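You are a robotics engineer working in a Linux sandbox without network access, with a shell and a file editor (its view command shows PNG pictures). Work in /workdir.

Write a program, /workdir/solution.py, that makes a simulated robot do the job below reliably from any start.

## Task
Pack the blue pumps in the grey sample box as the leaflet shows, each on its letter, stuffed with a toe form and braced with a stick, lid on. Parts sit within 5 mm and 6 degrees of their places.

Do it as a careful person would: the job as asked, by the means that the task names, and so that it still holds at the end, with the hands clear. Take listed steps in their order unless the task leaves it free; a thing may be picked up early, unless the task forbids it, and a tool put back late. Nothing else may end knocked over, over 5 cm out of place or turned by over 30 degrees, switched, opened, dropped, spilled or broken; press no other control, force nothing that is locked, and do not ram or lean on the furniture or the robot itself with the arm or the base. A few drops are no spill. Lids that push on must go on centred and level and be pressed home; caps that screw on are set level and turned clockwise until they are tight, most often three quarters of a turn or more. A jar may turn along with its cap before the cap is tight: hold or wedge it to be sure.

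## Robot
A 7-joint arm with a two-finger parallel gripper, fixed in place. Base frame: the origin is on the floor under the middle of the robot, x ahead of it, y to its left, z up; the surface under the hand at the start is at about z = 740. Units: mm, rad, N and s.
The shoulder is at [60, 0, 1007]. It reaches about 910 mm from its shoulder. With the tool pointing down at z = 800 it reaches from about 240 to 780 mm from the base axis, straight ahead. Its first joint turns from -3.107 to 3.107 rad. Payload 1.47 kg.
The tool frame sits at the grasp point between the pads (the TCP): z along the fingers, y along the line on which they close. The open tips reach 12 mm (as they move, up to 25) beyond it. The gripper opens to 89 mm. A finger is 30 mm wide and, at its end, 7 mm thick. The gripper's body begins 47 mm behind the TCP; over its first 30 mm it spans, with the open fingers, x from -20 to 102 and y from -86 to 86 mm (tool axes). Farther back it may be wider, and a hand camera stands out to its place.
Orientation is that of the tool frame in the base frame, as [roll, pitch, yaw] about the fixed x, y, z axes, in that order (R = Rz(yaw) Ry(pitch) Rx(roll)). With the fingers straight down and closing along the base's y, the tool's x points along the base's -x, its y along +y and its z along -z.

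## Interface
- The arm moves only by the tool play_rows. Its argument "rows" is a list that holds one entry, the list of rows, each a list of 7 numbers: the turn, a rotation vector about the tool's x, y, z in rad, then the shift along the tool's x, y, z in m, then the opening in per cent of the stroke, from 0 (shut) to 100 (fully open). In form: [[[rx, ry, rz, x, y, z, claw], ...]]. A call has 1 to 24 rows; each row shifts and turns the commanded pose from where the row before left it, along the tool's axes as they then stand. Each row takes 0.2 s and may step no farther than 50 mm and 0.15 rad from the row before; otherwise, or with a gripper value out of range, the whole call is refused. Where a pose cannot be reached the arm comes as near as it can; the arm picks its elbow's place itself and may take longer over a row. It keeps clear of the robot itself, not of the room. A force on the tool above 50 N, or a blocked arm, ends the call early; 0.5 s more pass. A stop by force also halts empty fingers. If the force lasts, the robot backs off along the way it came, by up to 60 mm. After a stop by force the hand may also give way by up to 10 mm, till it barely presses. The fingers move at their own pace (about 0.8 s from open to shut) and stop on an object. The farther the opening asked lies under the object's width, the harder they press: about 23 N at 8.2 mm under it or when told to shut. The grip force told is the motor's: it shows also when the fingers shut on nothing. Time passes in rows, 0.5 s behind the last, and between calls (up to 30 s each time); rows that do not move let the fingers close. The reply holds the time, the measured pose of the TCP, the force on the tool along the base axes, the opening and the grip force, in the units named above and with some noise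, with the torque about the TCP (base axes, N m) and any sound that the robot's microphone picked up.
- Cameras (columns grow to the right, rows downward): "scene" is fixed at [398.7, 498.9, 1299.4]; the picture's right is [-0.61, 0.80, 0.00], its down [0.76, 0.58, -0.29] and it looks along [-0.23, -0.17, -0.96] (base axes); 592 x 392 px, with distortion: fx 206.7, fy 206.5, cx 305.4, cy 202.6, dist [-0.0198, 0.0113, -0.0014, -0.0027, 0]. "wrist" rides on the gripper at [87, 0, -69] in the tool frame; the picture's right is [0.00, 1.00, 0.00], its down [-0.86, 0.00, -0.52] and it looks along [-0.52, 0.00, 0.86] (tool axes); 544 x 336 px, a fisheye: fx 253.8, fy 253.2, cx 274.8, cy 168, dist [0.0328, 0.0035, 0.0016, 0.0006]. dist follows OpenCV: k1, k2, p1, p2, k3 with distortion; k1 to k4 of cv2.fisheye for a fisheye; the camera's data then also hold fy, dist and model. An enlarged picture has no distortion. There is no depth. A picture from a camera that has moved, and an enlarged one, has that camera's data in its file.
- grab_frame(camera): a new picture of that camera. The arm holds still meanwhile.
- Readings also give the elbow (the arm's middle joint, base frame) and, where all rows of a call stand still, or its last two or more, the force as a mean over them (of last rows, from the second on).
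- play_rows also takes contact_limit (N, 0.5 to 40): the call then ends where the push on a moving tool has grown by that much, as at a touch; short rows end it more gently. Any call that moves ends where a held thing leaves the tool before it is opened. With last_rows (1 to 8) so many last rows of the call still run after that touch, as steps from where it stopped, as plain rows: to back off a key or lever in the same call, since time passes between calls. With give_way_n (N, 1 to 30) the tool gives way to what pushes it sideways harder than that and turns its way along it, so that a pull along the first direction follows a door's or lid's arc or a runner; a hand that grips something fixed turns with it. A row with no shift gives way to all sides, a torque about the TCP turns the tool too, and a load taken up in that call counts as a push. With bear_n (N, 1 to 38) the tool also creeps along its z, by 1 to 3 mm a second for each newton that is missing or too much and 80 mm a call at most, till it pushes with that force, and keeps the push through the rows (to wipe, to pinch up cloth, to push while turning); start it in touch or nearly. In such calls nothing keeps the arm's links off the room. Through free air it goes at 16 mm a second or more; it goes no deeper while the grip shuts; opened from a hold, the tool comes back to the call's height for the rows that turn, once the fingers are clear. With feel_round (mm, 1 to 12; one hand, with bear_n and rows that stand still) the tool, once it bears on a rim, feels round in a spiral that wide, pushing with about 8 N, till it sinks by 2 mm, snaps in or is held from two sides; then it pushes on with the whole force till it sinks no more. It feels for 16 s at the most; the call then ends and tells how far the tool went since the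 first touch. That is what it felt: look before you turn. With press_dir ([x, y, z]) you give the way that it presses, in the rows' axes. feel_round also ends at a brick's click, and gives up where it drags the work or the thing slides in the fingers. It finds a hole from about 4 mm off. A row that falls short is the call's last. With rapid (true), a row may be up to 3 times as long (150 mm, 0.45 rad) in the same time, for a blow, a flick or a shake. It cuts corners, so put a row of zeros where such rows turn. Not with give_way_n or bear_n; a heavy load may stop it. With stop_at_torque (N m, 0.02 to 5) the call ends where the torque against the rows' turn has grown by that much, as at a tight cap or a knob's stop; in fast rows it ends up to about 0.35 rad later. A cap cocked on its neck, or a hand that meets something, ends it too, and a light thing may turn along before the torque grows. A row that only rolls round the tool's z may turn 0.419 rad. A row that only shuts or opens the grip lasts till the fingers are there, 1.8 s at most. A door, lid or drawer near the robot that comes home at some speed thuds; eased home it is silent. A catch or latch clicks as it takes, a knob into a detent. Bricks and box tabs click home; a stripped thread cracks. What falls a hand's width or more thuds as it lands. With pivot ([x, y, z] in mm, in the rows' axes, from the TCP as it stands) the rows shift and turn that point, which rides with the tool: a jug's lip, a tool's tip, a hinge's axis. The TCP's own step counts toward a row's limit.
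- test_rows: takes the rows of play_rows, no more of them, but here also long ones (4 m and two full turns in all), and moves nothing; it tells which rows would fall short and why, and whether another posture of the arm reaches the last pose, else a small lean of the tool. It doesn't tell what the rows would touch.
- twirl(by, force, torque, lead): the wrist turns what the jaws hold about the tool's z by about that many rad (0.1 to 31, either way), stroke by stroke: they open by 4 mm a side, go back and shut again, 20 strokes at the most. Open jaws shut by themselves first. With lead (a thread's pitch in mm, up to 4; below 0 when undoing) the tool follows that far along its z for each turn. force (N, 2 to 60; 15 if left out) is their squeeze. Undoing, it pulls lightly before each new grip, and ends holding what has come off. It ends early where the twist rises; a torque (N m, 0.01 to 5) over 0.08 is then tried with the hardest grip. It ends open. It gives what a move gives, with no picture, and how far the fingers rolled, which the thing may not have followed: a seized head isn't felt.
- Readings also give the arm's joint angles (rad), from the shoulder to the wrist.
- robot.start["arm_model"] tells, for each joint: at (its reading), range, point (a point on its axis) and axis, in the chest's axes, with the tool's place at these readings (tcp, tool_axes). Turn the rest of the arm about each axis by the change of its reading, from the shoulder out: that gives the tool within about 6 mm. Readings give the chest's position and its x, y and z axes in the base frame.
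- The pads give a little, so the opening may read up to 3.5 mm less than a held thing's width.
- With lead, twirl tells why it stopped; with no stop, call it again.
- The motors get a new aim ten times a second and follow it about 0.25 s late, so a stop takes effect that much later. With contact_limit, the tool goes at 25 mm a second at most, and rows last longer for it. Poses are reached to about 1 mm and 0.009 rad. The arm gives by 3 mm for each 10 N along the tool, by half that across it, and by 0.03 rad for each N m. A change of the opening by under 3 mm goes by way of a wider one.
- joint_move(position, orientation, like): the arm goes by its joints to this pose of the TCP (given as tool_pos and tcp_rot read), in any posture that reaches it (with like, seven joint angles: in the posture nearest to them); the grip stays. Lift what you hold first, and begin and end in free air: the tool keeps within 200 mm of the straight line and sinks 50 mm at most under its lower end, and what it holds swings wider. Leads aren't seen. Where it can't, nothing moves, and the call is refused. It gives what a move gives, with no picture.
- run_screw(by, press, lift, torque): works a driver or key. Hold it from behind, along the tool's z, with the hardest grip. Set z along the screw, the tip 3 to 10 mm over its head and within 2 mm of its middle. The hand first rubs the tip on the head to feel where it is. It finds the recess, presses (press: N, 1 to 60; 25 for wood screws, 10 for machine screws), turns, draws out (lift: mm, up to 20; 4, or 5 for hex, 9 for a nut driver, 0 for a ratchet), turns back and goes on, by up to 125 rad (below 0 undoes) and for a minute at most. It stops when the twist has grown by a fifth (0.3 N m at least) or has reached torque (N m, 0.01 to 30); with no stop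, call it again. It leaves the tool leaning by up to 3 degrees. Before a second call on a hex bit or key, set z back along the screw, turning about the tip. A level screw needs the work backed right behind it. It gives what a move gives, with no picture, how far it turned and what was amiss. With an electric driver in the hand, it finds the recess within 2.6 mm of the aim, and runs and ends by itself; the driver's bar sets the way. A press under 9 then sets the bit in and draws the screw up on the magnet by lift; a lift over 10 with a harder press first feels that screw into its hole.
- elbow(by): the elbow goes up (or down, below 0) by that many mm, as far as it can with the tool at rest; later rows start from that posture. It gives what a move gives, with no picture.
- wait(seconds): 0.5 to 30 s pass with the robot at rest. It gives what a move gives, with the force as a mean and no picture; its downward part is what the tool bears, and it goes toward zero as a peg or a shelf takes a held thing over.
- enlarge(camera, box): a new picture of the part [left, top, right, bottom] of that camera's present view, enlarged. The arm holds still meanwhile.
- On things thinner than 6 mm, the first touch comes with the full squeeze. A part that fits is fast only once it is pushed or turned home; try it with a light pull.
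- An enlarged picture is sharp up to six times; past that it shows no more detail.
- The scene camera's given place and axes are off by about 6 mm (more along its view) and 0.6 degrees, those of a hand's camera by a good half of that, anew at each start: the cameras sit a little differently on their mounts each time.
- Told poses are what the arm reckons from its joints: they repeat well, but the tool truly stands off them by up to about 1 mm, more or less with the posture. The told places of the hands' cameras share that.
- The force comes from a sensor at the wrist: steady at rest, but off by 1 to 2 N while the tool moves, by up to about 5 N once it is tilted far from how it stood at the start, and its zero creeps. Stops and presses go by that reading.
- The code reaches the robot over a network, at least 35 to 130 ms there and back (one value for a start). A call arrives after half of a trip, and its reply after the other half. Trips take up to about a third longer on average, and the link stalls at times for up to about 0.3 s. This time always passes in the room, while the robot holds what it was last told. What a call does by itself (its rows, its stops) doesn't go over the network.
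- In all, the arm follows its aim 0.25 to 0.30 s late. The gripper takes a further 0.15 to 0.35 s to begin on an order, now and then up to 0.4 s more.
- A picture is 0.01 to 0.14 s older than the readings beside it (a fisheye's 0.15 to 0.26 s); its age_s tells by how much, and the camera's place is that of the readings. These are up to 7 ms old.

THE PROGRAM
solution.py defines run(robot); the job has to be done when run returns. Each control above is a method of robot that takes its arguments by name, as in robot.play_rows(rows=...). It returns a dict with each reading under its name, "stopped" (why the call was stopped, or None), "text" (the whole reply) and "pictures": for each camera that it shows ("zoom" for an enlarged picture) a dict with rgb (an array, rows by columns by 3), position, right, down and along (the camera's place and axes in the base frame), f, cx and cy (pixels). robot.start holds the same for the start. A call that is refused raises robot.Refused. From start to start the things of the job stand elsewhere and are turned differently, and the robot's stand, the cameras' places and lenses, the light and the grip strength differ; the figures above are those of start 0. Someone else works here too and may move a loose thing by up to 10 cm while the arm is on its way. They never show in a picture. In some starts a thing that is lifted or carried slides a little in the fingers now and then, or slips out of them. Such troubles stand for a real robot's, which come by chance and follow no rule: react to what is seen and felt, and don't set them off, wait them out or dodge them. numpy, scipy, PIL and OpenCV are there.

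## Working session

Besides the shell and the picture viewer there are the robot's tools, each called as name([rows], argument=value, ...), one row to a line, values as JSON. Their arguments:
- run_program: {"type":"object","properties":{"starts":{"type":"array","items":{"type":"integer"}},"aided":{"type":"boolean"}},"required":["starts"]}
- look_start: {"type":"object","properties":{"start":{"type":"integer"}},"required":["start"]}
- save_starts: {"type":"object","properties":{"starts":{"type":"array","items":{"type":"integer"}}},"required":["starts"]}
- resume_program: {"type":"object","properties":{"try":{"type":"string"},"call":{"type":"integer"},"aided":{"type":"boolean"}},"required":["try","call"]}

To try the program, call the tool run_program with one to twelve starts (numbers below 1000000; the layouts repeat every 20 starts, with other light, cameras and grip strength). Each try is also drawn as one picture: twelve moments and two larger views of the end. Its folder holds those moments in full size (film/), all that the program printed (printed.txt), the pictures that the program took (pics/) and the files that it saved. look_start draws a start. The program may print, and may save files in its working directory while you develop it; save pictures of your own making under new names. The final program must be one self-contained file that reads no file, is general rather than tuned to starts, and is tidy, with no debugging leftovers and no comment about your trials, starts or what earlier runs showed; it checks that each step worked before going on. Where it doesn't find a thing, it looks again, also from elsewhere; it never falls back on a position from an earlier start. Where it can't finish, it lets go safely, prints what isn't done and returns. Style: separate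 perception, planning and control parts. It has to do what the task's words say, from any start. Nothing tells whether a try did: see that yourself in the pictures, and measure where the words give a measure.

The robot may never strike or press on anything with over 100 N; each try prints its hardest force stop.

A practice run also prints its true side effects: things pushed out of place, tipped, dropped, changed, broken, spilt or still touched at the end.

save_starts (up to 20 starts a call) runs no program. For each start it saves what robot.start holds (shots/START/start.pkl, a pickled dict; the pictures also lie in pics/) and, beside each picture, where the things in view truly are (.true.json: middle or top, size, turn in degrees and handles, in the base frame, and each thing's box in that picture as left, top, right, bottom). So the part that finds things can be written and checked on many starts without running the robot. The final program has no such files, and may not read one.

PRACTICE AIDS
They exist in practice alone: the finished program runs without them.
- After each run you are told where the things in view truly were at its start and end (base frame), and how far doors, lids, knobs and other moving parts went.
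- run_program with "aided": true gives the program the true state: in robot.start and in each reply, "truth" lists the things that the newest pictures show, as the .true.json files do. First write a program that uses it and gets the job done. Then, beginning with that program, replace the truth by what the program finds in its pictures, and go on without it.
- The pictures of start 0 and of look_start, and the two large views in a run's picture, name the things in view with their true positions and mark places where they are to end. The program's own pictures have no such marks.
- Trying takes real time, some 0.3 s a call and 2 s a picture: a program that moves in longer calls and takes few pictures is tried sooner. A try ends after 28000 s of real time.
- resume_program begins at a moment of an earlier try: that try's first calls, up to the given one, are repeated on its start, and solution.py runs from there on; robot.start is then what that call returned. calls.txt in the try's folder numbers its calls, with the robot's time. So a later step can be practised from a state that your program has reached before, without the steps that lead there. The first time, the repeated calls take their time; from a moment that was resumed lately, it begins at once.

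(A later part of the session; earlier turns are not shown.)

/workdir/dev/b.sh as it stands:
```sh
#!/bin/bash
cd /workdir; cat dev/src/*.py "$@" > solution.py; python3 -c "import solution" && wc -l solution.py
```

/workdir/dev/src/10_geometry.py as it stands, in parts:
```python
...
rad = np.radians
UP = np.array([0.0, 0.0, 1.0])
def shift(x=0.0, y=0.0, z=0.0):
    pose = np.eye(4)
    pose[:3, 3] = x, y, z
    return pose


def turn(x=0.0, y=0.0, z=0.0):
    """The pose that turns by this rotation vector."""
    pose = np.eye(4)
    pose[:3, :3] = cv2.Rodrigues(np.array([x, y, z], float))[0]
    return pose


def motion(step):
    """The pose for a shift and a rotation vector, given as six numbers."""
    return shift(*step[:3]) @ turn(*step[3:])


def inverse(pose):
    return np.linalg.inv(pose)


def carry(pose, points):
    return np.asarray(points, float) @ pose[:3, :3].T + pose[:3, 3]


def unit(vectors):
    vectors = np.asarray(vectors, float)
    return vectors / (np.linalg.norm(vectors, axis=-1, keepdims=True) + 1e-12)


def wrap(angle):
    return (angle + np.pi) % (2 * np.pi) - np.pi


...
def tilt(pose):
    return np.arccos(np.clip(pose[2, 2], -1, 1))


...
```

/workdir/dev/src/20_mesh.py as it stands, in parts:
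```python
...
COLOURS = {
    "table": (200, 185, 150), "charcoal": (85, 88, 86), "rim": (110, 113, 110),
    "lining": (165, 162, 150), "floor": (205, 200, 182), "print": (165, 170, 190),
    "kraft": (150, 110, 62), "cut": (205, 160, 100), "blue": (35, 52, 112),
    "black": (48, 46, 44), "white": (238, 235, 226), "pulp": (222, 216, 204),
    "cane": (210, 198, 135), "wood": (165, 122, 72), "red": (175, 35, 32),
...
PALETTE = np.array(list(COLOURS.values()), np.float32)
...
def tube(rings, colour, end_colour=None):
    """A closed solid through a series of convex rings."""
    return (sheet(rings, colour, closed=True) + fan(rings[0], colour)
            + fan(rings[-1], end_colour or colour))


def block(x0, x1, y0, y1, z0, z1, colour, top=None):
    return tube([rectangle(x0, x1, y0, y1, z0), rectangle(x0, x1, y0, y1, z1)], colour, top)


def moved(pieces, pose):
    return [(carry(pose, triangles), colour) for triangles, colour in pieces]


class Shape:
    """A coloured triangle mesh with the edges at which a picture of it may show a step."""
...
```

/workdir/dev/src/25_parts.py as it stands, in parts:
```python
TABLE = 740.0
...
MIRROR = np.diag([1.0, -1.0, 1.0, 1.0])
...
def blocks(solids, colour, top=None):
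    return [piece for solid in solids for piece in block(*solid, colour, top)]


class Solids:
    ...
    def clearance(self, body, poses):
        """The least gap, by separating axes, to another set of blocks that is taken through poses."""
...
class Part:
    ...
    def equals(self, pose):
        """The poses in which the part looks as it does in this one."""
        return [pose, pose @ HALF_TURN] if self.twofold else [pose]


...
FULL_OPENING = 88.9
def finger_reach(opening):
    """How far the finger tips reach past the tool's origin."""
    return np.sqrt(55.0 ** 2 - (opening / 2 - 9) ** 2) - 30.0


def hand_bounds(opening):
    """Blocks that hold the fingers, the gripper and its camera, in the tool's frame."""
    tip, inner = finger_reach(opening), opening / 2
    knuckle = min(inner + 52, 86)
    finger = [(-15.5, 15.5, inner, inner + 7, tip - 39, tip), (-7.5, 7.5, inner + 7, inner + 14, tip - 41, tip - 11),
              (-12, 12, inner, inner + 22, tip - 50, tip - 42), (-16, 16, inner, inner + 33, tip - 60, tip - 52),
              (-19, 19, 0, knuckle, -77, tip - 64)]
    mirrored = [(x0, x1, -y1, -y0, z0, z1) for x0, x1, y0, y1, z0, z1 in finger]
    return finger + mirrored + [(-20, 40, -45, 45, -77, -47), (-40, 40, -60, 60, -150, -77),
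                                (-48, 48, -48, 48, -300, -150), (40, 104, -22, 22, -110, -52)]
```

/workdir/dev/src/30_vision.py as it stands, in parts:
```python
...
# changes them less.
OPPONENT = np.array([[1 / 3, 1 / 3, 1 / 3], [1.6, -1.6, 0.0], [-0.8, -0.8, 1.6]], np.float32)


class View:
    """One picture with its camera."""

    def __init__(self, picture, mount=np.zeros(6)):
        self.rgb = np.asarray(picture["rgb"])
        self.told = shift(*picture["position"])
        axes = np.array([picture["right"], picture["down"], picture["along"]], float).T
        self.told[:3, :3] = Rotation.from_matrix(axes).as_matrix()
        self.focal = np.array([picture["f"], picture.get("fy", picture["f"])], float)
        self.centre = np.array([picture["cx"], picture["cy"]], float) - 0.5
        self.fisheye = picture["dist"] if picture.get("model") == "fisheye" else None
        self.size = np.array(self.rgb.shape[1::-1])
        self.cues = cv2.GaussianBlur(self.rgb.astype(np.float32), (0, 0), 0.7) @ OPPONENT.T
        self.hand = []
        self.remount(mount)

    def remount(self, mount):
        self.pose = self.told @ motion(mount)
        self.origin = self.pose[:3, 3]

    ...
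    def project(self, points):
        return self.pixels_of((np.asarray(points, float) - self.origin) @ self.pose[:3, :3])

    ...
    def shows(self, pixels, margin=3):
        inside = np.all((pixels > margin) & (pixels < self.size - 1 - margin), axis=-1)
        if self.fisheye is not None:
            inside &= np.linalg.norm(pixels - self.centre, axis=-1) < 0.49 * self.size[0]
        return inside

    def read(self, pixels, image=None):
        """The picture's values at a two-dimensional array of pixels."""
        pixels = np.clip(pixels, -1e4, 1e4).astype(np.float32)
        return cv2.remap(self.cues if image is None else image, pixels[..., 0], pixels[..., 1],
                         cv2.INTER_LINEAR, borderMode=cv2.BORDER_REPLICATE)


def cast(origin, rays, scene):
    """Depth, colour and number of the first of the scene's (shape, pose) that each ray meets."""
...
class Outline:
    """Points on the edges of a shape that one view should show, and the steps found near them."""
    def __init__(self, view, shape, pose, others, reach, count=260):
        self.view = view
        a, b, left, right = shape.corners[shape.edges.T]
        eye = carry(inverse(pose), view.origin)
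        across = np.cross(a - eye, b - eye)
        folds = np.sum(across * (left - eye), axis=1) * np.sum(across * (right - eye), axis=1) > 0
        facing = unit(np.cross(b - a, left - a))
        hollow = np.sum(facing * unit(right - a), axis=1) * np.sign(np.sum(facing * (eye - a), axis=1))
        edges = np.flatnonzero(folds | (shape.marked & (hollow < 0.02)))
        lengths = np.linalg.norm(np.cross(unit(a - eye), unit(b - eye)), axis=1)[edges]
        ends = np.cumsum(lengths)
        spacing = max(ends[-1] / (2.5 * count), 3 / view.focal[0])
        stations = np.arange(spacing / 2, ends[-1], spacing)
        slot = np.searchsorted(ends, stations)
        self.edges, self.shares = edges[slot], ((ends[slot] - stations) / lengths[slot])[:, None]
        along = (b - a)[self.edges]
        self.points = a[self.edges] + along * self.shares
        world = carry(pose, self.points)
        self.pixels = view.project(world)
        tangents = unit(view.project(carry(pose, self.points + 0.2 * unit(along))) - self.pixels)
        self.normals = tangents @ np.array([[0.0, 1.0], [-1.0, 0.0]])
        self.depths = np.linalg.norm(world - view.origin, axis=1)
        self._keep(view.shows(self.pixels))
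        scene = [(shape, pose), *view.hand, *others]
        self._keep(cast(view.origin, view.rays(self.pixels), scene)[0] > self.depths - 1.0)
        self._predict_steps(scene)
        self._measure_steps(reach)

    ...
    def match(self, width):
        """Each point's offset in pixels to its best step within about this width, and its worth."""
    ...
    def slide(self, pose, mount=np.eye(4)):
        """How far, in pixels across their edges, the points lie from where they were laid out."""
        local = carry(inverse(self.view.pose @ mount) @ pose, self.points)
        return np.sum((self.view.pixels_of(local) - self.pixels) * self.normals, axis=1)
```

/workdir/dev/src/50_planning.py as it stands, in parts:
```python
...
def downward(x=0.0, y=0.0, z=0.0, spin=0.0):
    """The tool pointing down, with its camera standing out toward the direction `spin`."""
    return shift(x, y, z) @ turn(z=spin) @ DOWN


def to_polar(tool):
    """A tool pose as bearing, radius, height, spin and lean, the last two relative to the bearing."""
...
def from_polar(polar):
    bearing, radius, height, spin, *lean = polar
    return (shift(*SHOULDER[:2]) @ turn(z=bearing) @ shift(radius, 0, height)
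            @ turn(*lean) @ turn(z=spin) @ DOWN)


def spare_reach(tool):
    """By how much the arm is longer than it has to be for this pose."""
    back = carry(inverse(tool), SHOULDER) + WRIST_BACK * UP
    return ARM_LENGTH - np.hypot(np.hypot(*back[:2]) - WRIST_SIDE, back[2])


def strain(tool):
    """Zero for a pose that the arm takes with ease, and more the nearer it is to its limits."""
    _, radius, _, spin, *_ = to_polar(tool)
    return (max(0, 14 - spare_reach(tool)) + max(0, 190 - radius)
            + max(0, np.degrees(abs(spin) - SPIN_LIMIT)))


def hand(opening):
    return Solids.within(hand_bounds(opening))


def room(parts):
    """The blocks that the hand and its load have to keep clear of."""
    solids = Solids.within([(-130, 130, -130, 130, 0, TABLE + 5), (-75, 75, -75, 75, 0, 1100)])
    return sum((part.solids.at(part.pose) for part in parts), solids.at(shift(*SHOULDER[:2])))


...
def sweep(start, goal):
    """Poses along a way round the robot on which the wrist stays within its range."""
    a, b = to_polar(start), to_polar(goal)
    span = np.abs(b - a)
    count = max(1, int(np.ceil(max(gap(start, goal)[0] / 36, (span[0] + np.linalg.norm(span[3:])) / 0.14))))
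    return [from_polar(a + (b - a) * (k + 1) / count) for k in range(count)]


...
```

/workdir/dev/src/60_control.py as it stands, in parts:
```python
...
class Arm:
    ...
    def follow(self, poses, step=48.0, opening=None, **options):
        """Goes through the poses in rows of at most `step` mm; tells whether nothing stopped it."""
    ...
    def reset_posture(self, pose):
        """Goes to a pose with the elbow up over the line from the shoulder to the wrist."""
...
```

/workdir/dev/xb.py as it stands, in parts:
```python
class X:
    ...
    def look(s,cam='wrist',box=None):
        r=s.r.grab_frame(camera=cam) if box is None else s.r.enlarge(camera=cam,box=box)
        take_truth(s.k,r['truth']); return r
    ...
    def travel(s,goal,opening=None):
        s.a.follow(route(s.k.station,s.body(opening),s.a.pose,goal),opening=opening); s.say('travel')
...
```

View /workdir/dev/v/a.png

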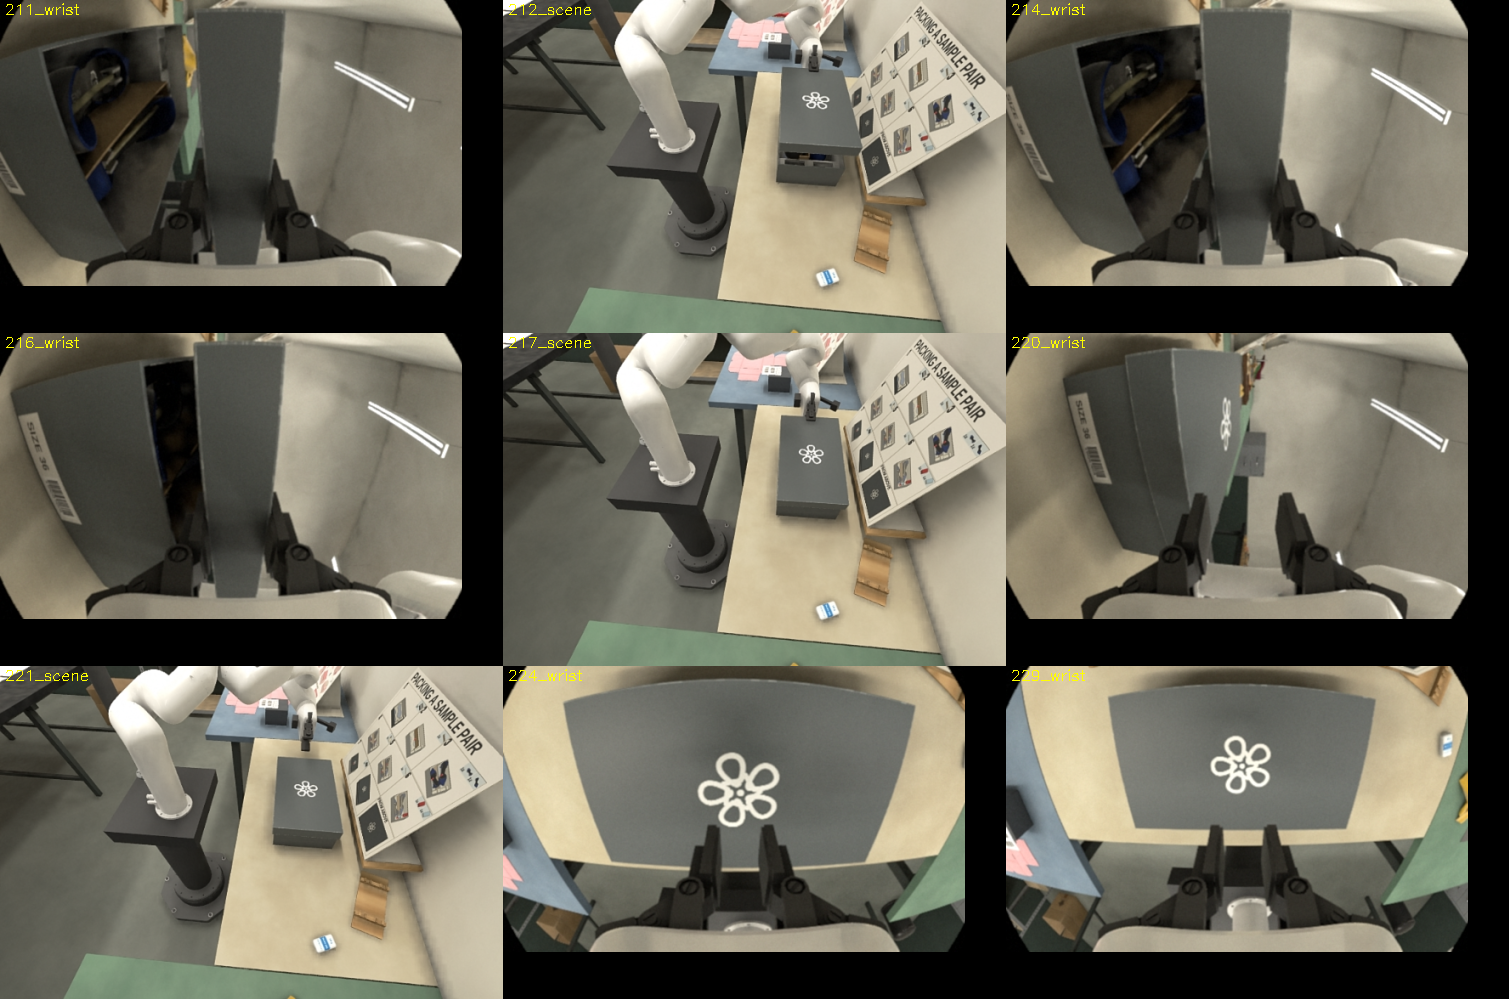

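```bash
cd /workdir
python3 - <<'EOF'
s=open('dev/src/25_parts.py').read()
a=s.index('def hand_bounds')
s=s[:a]+'''def hand_bounds(opening):
    """Blocks that hold the fingers, the gripper and last its camera, in the tool's frame."""
    tip, inner = finger_reach(opening), opening / 2
    finger = [(-15.5, 15.5, inner, inner + 7, tip - 39, tip)]
    for half, thickness, low, high in ((7.5, 14, 11, 41), (12, 19, 41, 46), (14, 26, 46, 52),
                                       (16, 33, 52, 59), (19, 44, 59, 64), (19, 52, 64, tip + 77)):
        finger.append((-half, half, inner, min(inner + thickness, 86), tip - high, tip - low))
    mirrored = [(x0, x1, -y1, -y0, z0, z1) for x0, x1, y0, y1, z0, z1 in finger]
    return finger + mirrored + [(-20, 40, -52, 52, -77, -47), (-40, 40, -60, 60, -150, -77),
                                (-48, 48, -48, 48, -300, -150), (40, 104, -22, 22, -110, -52)]


def fingertip_pieces():
    """The ends of the fully open fingers, which serve to find how the camera sits."""
    x, z = np.array([(-15.5, -26.8), (-15.5, 10.5), (-13.7, 12.2), (13.7, 12.2), (15.5, 10.5), (15.5, -26.8)]).T
    finger = tube([np.c_[x, np.full(6, y), z] for y in (44.9, 51.6)], "hand")
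    finger += block(-7.4, 7.4, 51.6, 58.6, -34, 1.3, "hand")
    return finger + moved(finger, MIRROR)


'''
open('dev/src/25_parts.py','w').write(s)
s=open('dev/src/30_vision.py').read()
s=s.replace('''    def __init__(self, picture, mount=np.zeros(6)):
        self.rgb = np.asarray(picture["rgb"])
''','''    def __init__(self, picture, mount=np.zeros(6), tool=np.eye(4), opening=FULL_OPENING, tone=1.0):
        self.rgb, self.tool = np.asarray(picture["rgb"]), tool
''').replace('''        self.cues = cv2.GaussianBlur(self.rgb.astype(np.float32), (0, 0), 0.7) @ OPPONENT.T
        self.hand = []
        self.remount(mount)
''','''        self.hand = [(Shape(blocks(hand_bounds(opening)[:-3], "hand")), tool)]
        self.remount(mount)
        self.retone(tone)

    def retone(self, tone):
        toned = (self.rgb * tone).astype(np.float32)
        self.cues = cv2.GaussianBlur(toned, (0, 0), 0.7) @ OPPONENT.T
''').replace("scene = [(shape, pose), *view.hand, *others]","scene = [(shape, pose), *others]")
s+='''
class Guess:
    """A shape at a supposed pose, which a fit may move about `pivot` by roughly `spread`.

    The pose of a shape that rides with the tool is given in the tool's frame.
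    """

    def __init__(self, shape, pose, spread, pivot=None, rides=False):
        self.shape, self.start, self.spread, self.rides = shape, pose, np.array(spread, float), rides
        self.pivot = shift(*pose[:3, 3]) if pivot is None else pivot
        self.step = np.zeros(6)
        self.support = self.seen = 0.0

    def moved_by(self, step):
        return self.pivot @ motion(step * self.spread) @ inverse(self.pivot) @ self.start

    @property
    def pose(self):
        return self.moved_by(self.step)

    def placed(self, view, nudge=0.0):
        pose = self.moved_by(self.step + nudge)
        return view.tool @ pose if self.rides else pose

    def slopes(self, outline):
        """Pixels that each point of an outline slides for a unit step."""
        return np.stack([outline.slide(self.placed(outline.view, 0.01 * k)) for k in np.eye(6)], 1) / 0.01


def outlines(views, guesses, others, reach, hand=True):
    """(guess's number, outline) for each guess in each view that shows some of it."""
    found = []
    for view in views:
        placed = [(guess.shape, guess.placed(view)) for guess in guesses]
        for k, guess in enumerate(guesses):
            around = placed[:k] + placed[k + 1:] + list(others) + (view.hand if hand else [])
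            if guess.shape is FINGERTIPS:
                around = []
            outline = Outline(view, *placed[k], around, reach)
            if len(outline.points) > 5:
                found.append((k, outline))
    return found


def best_step(seen, slopes, tries=1500):
    """The step, within about two units, that lays the outlines' points on their strongest edges."""
    random = np.random.default_rng(0)
    leaders = np.zeros((1, 6))
    for scatter, slack in ((1.0, 2.0), (0.35, 1.2), (0.12, 0.7)):
        steps = leaders[np.arange(tries) % len(leaders)] + scatter * random.normal(size=(tries, 6))
        steps[:len(leaders)] = leaders
        gain = np.zeros(tries)
        for outline, slope in zip(seen, slopes):
            blur = max(slack * np.median(outline.scales), 0.8)
            kernel = np.exp(-0.5 * (np.arange(-12, 13) / blur) ** 2)
            padded = np.pad(outline.strength, ((0, 0), (13, 13)))
            soft = np.max([w * padded[:, k:k + len(outline.offsets) + 2] for k, w in enumerate(kernel)], axis=0)
            slots = np.clip(np.rint(steps @ slope.T) - outline.offsets[0] + 1, 0, soft.shape[1] - 1).astype(int)
            gain += soft[np.arange(len(soft)), slots] @ outline.weights
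        gain *= 1 - 0.004 * np.sum(steps ** 2, axis=1)
        leaders = steps[np.argsort(-gain)[:12]]
    return leaders[0]


def settle(views, guesses, others, widths, mount=None):
    """Moves the guesses onto the edges near them; with `mount`, also refits the camera's seat."""
    for width in widths:
        seen = outlines(views, guesses, others, 2.5 * width)
        if not seen:
            break
        rows, offsets, worths, noises, reaches = [], [], [], [], []
        for k, outline in seen:
            row = np.zeros((len(outline.points), len(guesses) + 1, 6))
            row[:, k] = guesses[k].slopes(outline)
            if mount is not None:
                row[:, -1] = mount_slopes(outline, guesses[k].placed(outline.view))
            offset, worth = outline.match(width)
            rows.append(row.reshape(len(row), -1))
            offsets.append(offset)
            worths.append(worth * outline.weights * min(1, 60 / len(row)))
            noises.append(np.hypot(0.4, 0.4 * outline.scales))
            reaches.append(np.maximum(0.7 * width * outline.scales, 0.9))
        rows, offsets, worths, noises, reaches = map(np.concatenate, (rows, offsets, worths, noises, reaches))
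        so_far = np.concatenate([guess.step for guess in guesses]
                                + [np.zeros(6) if mount is None else mount / MOUNT_SPREAD])
        step = np.zeros(len(so_far))
        for _ in range(8):
            weights = worths / (noises * (1 + ((offsets - rows @ step) / reaches) ** 2)) ** 2
            step = np.linalg.solve(rows.T @ (rows * weights[:, None]) + np.eye(len(step)),
                                   rows.T @ (weights * offsets) - so_far)
        for guess, change in zip(guesses, step.reshape(-1, 6)):
            guess.step = guess.step + change
        if mount is not None:
            mount = mount + step[-6:] * MOUNT_SPREAD
            for view in views:
                view.remount(mount)
    rate(views, guesses, others)
    return mount


def mount_slopes(outline, pose):
    return np.stack([outline.slide(pose, motion(0.01 * k * MOUNT_SPREAD)) for k in np.eye(6)], 1) / 0.01


def rate(views, guesses, others):
    """Notes how much of each guess's outline is in view, and what share of that lies on edges."""
    totals = np.zeros((len(guesses), 2))
    for k, outline in outlines(views, guesses, others, 3):
        offset, worth = outline.match(1.0)
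        close = np.exp(-0.5 * (offset / np.maximum(1.1 * outline.scales, 1.0)) ** 2)
        totals[k] += (worth * close) @ outline.weights, outline.weights.sum()
    for guess, (hit, total) in zip(guesses, totals):
        guess.support, guess.seen = hit / max(total, 1e-6), total


def fit(views, guess, others):
    """Searches round a guess for its shape, and settles it there."""
    reach = 2.2 * max(guess.spread[:3].max(), guess.spread[3:].max() * guess.shape.radius * 0.7)
    seen = [outline for _, outline in outlines(views, [guess], others, reach)]
    if seen:
        guess.step = guess.step + best_step(seen, [guess.slopes(outline) for outline in seen])
        settle(views, [guess], others, (2.5, 1.4, 0.9))
    return guess


def seat_camera(views):
    """A first estimate of how the camera sits on the hand, from where it sees the open fingers."""
    fingers = Guess(FINGERTIPS, np.eye(4), np.zeros(6), rides=True)
    mount = np.zeros(6)
    for _ in range(2):
        seen = [outline for _, outline in outlines(views, [fingers], [], 16)]
        shifts = np.array([1, 1, 1, 0, 0, 0])
        slopes = [mount_slopes(outline, outline.view.tool) * shifts for outline in seen]
        mount = mount + best_step(seen, slopes) * shifts * MOUNT_SPREAD
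        for view in views:
            view.remount(mount)
    return settle(views, [fingers], [], (1.5, 0.8), mount)


class Chart:
    """What several views show of a stretch of the table from above, at a series of heights."""

    def __init__(self, views, middle, size, cell, hiding=()):
        self.views, self.cell, self.layers = views, cell, {}
        self.frame = middle @ shift(-size[0] / 2, -size[1] / 2)
        x, y = np.meshgrid(*(np.arange(0, extent, cell) for extent in size), indexing="ij")
        self.points = carry(self.frame, np.stack([x, y, 0 * x], axis=-1))
        self.images = [cv2.GaussianBlur(view.cues, (0, 0), 0.22 * cell) for view in views]
        self.open = [self._open_pixels(view, [*view.hand, *hiding]) for view in views]

    @staticmethod
    def _open_pixels(view, hiding):
        pixels = np.stack(np.meshgrid(*(np.arange(2.0, n, 4) for n in view.size)), axis=-1)
        free = cast(view.origin, view.rays(pixels.reshape(-1, 2)), hiding)[2].reshape(pixels.shape[:2]) < 0
        return cv2.resize((free & view.shows(pixels)).astype(np.float32), tuple(view.size.tolist()))

    def layer(self, level):
        """Cues and their squared length in each cell, from the view that looks most steeply at it."""
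        if level not in self.layers:
            points = self.points + 10 * level * UP
            steepest = np.zeros(points.shape[:2])
            cues = np.empty(points.shape, np.float32)
            cues[:] = OPPONENT @ COLOURS["table"]
            for view, image, free in zip(self.views, self.images, self.open):
                pixels = view.project(points)
                steep = unit(view.origin - points)[..., 2] * view.shows(pixels) * (view.read(pixels, free) > 0.99)
                better = steep > np.maximum(steepest, 0.35)
                cues[better], steepest[better] = view.read(pixels, image)[better], steep[better]
            self.layers[level] = np.dstack([cues, np.sum(cues ** 2, axis=2)])
        return self.layers[level]

    def search(self, shape, rest, count, twofold=False):
        """The likeliest poses, best first, of a shape that lies as in the pose `rest`."""
        points, colours = swatch(shape, rest, self.cell)
        expected = PALETTE[colours] @ OPPONENT.T
        mean, spread = expected.mean(axis=0), expected.var(axis=0).sum()
        reach = np.linalg.norm(points[:, :2], axis=1).max()
        pad, (rows, columns) = int(reach / self.cell) + 2, self.points.shape[:2]
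        levels = np.rint(points[:, 2] / 10).astype(int)
        padded = {level: cv2.copyMakeBorder(self.layer(level), pad, pad, pad, pad, cv2.BORDER_REPLICATE)
                  for level in set(levels)}
        angles = np.arange(0, np.pi * (2 - twofold), min(rad(15), 2.2 * self.cell / reach))
        scores = []
        for angle in angles:
            cells = np.rint(carry(turn(z=angle), points)[:, :2] / self.cell).astype(int) + pad
            sums = {colour: np.zeros((rows, columns, 4), np.float32) for colour in set(colours)}
            for (i, j), level, colour in zip(cells, levels, colours):
                sums[colour] += padded[level][i:i + rows, j:j + columns]
            total = sum(sums.values()) / len(points)
            agreement = sum(part[..., :3] @ (OPPONENT @ PALETTE[colour] - mean).astype(np.float32)
                            for colour, part in sums.items()) / len(points)
            variance = total[..., 3] - np.sum(total[..., :3] ** 2, axis=2)
            bias = np.sum((total[..., :3] - mean) ** 2, axis=2)
            scores.append(2 * agreement / (variance + spread + 0.3 * bias))
        scores, poses = np.array(scores), []
        for _ in range(count):
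            k, i, j = np.unravel_index(scores.argmax(), scores.shape)
            poses.append(self.frame @ shift(i * self.cell, j * self.cell) @ turn(z=angles[k]) @ rest)
            near = int(np.ceil(0.3 * reach / self.cell))
            alike = np.abs(wrap((angles - angles[k]) * (1 + twofold))) < rad(35) * (1 + twofold)
            scores[alike, max(i - near, 0):i + near + 1, max(j - near, 0):j + near + 1] = -1
        return poses


def swatch(shape, rest, margin, count=170):
    """Points on and round a shape with the colours that they show from anywhere well above."""
    corners = carry(rest, shape.corners)
    low, high = corners.min(axis=0), corners.max(axis=0)
    random = np.random.default_rng(0)
    border = 4 + 2 * margin + 0.25 * high[2]
    aims = random.uniform(low - (border, border, 0), high + (border, border, 0), (3000, 3))
    eyes = (low + high) / 2 + 3000 * np.array([(0, 0, 1), (0.25, 0, 1), (-0.25, 0, 1), (0, 0.25, 1), (0, -0.25, 1)])
    eye = eyes[random.integers(len(eyes), size=len(aims))]
    points, colours = np.zeros_like(aims), np.zeros(len(aims), int)
    for origin in eyes:
        mine = np.all(eye == origin, axis=1)
        rays = unit(aims[mine] - origin)
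        depth, colours[mine], _ = cast(origin, rays, [(shape, rest)])
        points[mine] = origin + rays * np.minimum(depth, (-1 - origin[2]) / rays[:, 2])[:, None]
    steady = np.all([cast(origin, unit(points - origin), [(shape, rest)])[1] == colours for origin in eyes], axis=0)
    points, colours = points[steady], colours[steady]
    odds = 1 / np.sqrt(np.bincount(colours))[colours]
    chosen = random.choice(len(points), count, replace=False, p=odds / odds.sum())
    return points[chosen], colours[chosen]


'''
s=s.replace('''

class View:''','''MOUNT_SPREAD = np.array([4.0, 4.0, 6.0, 0.007, 0.007, 0.007])
FINGERTIPS = Shape(fingertip_pieces())


class View:''',1).replace("np.float32)\n\nMOUNT_SPREAD","np.float32)\nMOUNT_SPREAD").replace("def outlines(views, guesses, others, reach, hand=True):","def outlines(views, guesses, others, reach):").replace("(view.hand if hand else [])","view.hand")
open('dev/src/30_vision.py','w').write(s)
s=open('dev/src/50_planning.py').read()
s=s.replace('''def spare_reach(''','''def overhead(point, height):
    """The tool pose in which the camera looks straight down on a point from this height."""
    bearing, radius, *_ = to_polar(downward(*point))
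    return from_polar([bearing, radius - 39, TABLE + height - 104, 0, 0, -rad(31)])


def spare_reach(''')
open('dev/src/50_planning.py','w').write(s)
EOF
cat > dev/x5.py <<'EOF'
import pickle
def run(robot):
    x=X(robot); k=x.k; a=x.a; D=[]
    def snap(tag):
        r=x.look(); D.append(dict(tag=tag,pic=r['pictures']['wrist'],tool=a.pose.copy(),opening=a.opening,truth=r['truth']))
    b=to_polar(a.pose)[0]
    a.reset_posture(overhead(carry(shift(60)@turn(z=b),[440,0,0]),440)); snap('first')
    if k.station.pose is None: a.follow(sweep(a.pose,overhead(k.box.pose[:3,3],440))); x.look()
    S=k.station.pose
    for u,v in ((250,310),(190,0),(250,-310)):
        a.follow(sweep(a.pose,overhead(carry(S,[u,v,0]),420))); snap('survey')
    for s in (0,np.pi):
        x.travel(k.box.pose@downward(0,0,215,s)); snap('cal')
    for p,G,o in [(k.divider,downward(0,0,140,0),30)]+[(p,downward(-68,-26,140,rad(6)),24) for p in k.pumps]+[(p,downward(-28,0,140,np.pi),32) for p in k.forms]+[(k.sachet,downward(0,0,140,np.pi/2),66),(k.sticks[0],downward(24,0,120,0),20),(k.carton,downward(0,0,140,0),46),(k.lid,downward(0,0,200,0),24)]:
        if p.pose is None: print('unseen',p.name); continue
        Ts=[from_polar(to_polar(T@G)-[0,d,0,0,0,l]) for T in p.equals(p.pose) for l in (0,.15,.3,.45) for d in (0,40)]
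        T=min(Ts,key=lambda T:strain(T)+np.pi-tilt(T)+max(0,14-room([k.station]).clearance(hand(88),[T])))
        try: x.travel(T,o); snap(p.name)
        except Trouble as e: print(p.name,e)
    pickle.dump(dict(D=D,poses=[p.pose for p in k.parts]),open('data.pkl','wb'))
EOF
dev/b.sh dev/aid.py dev/xb.py dev/x5.py
```

```text
1115 solution.py
```

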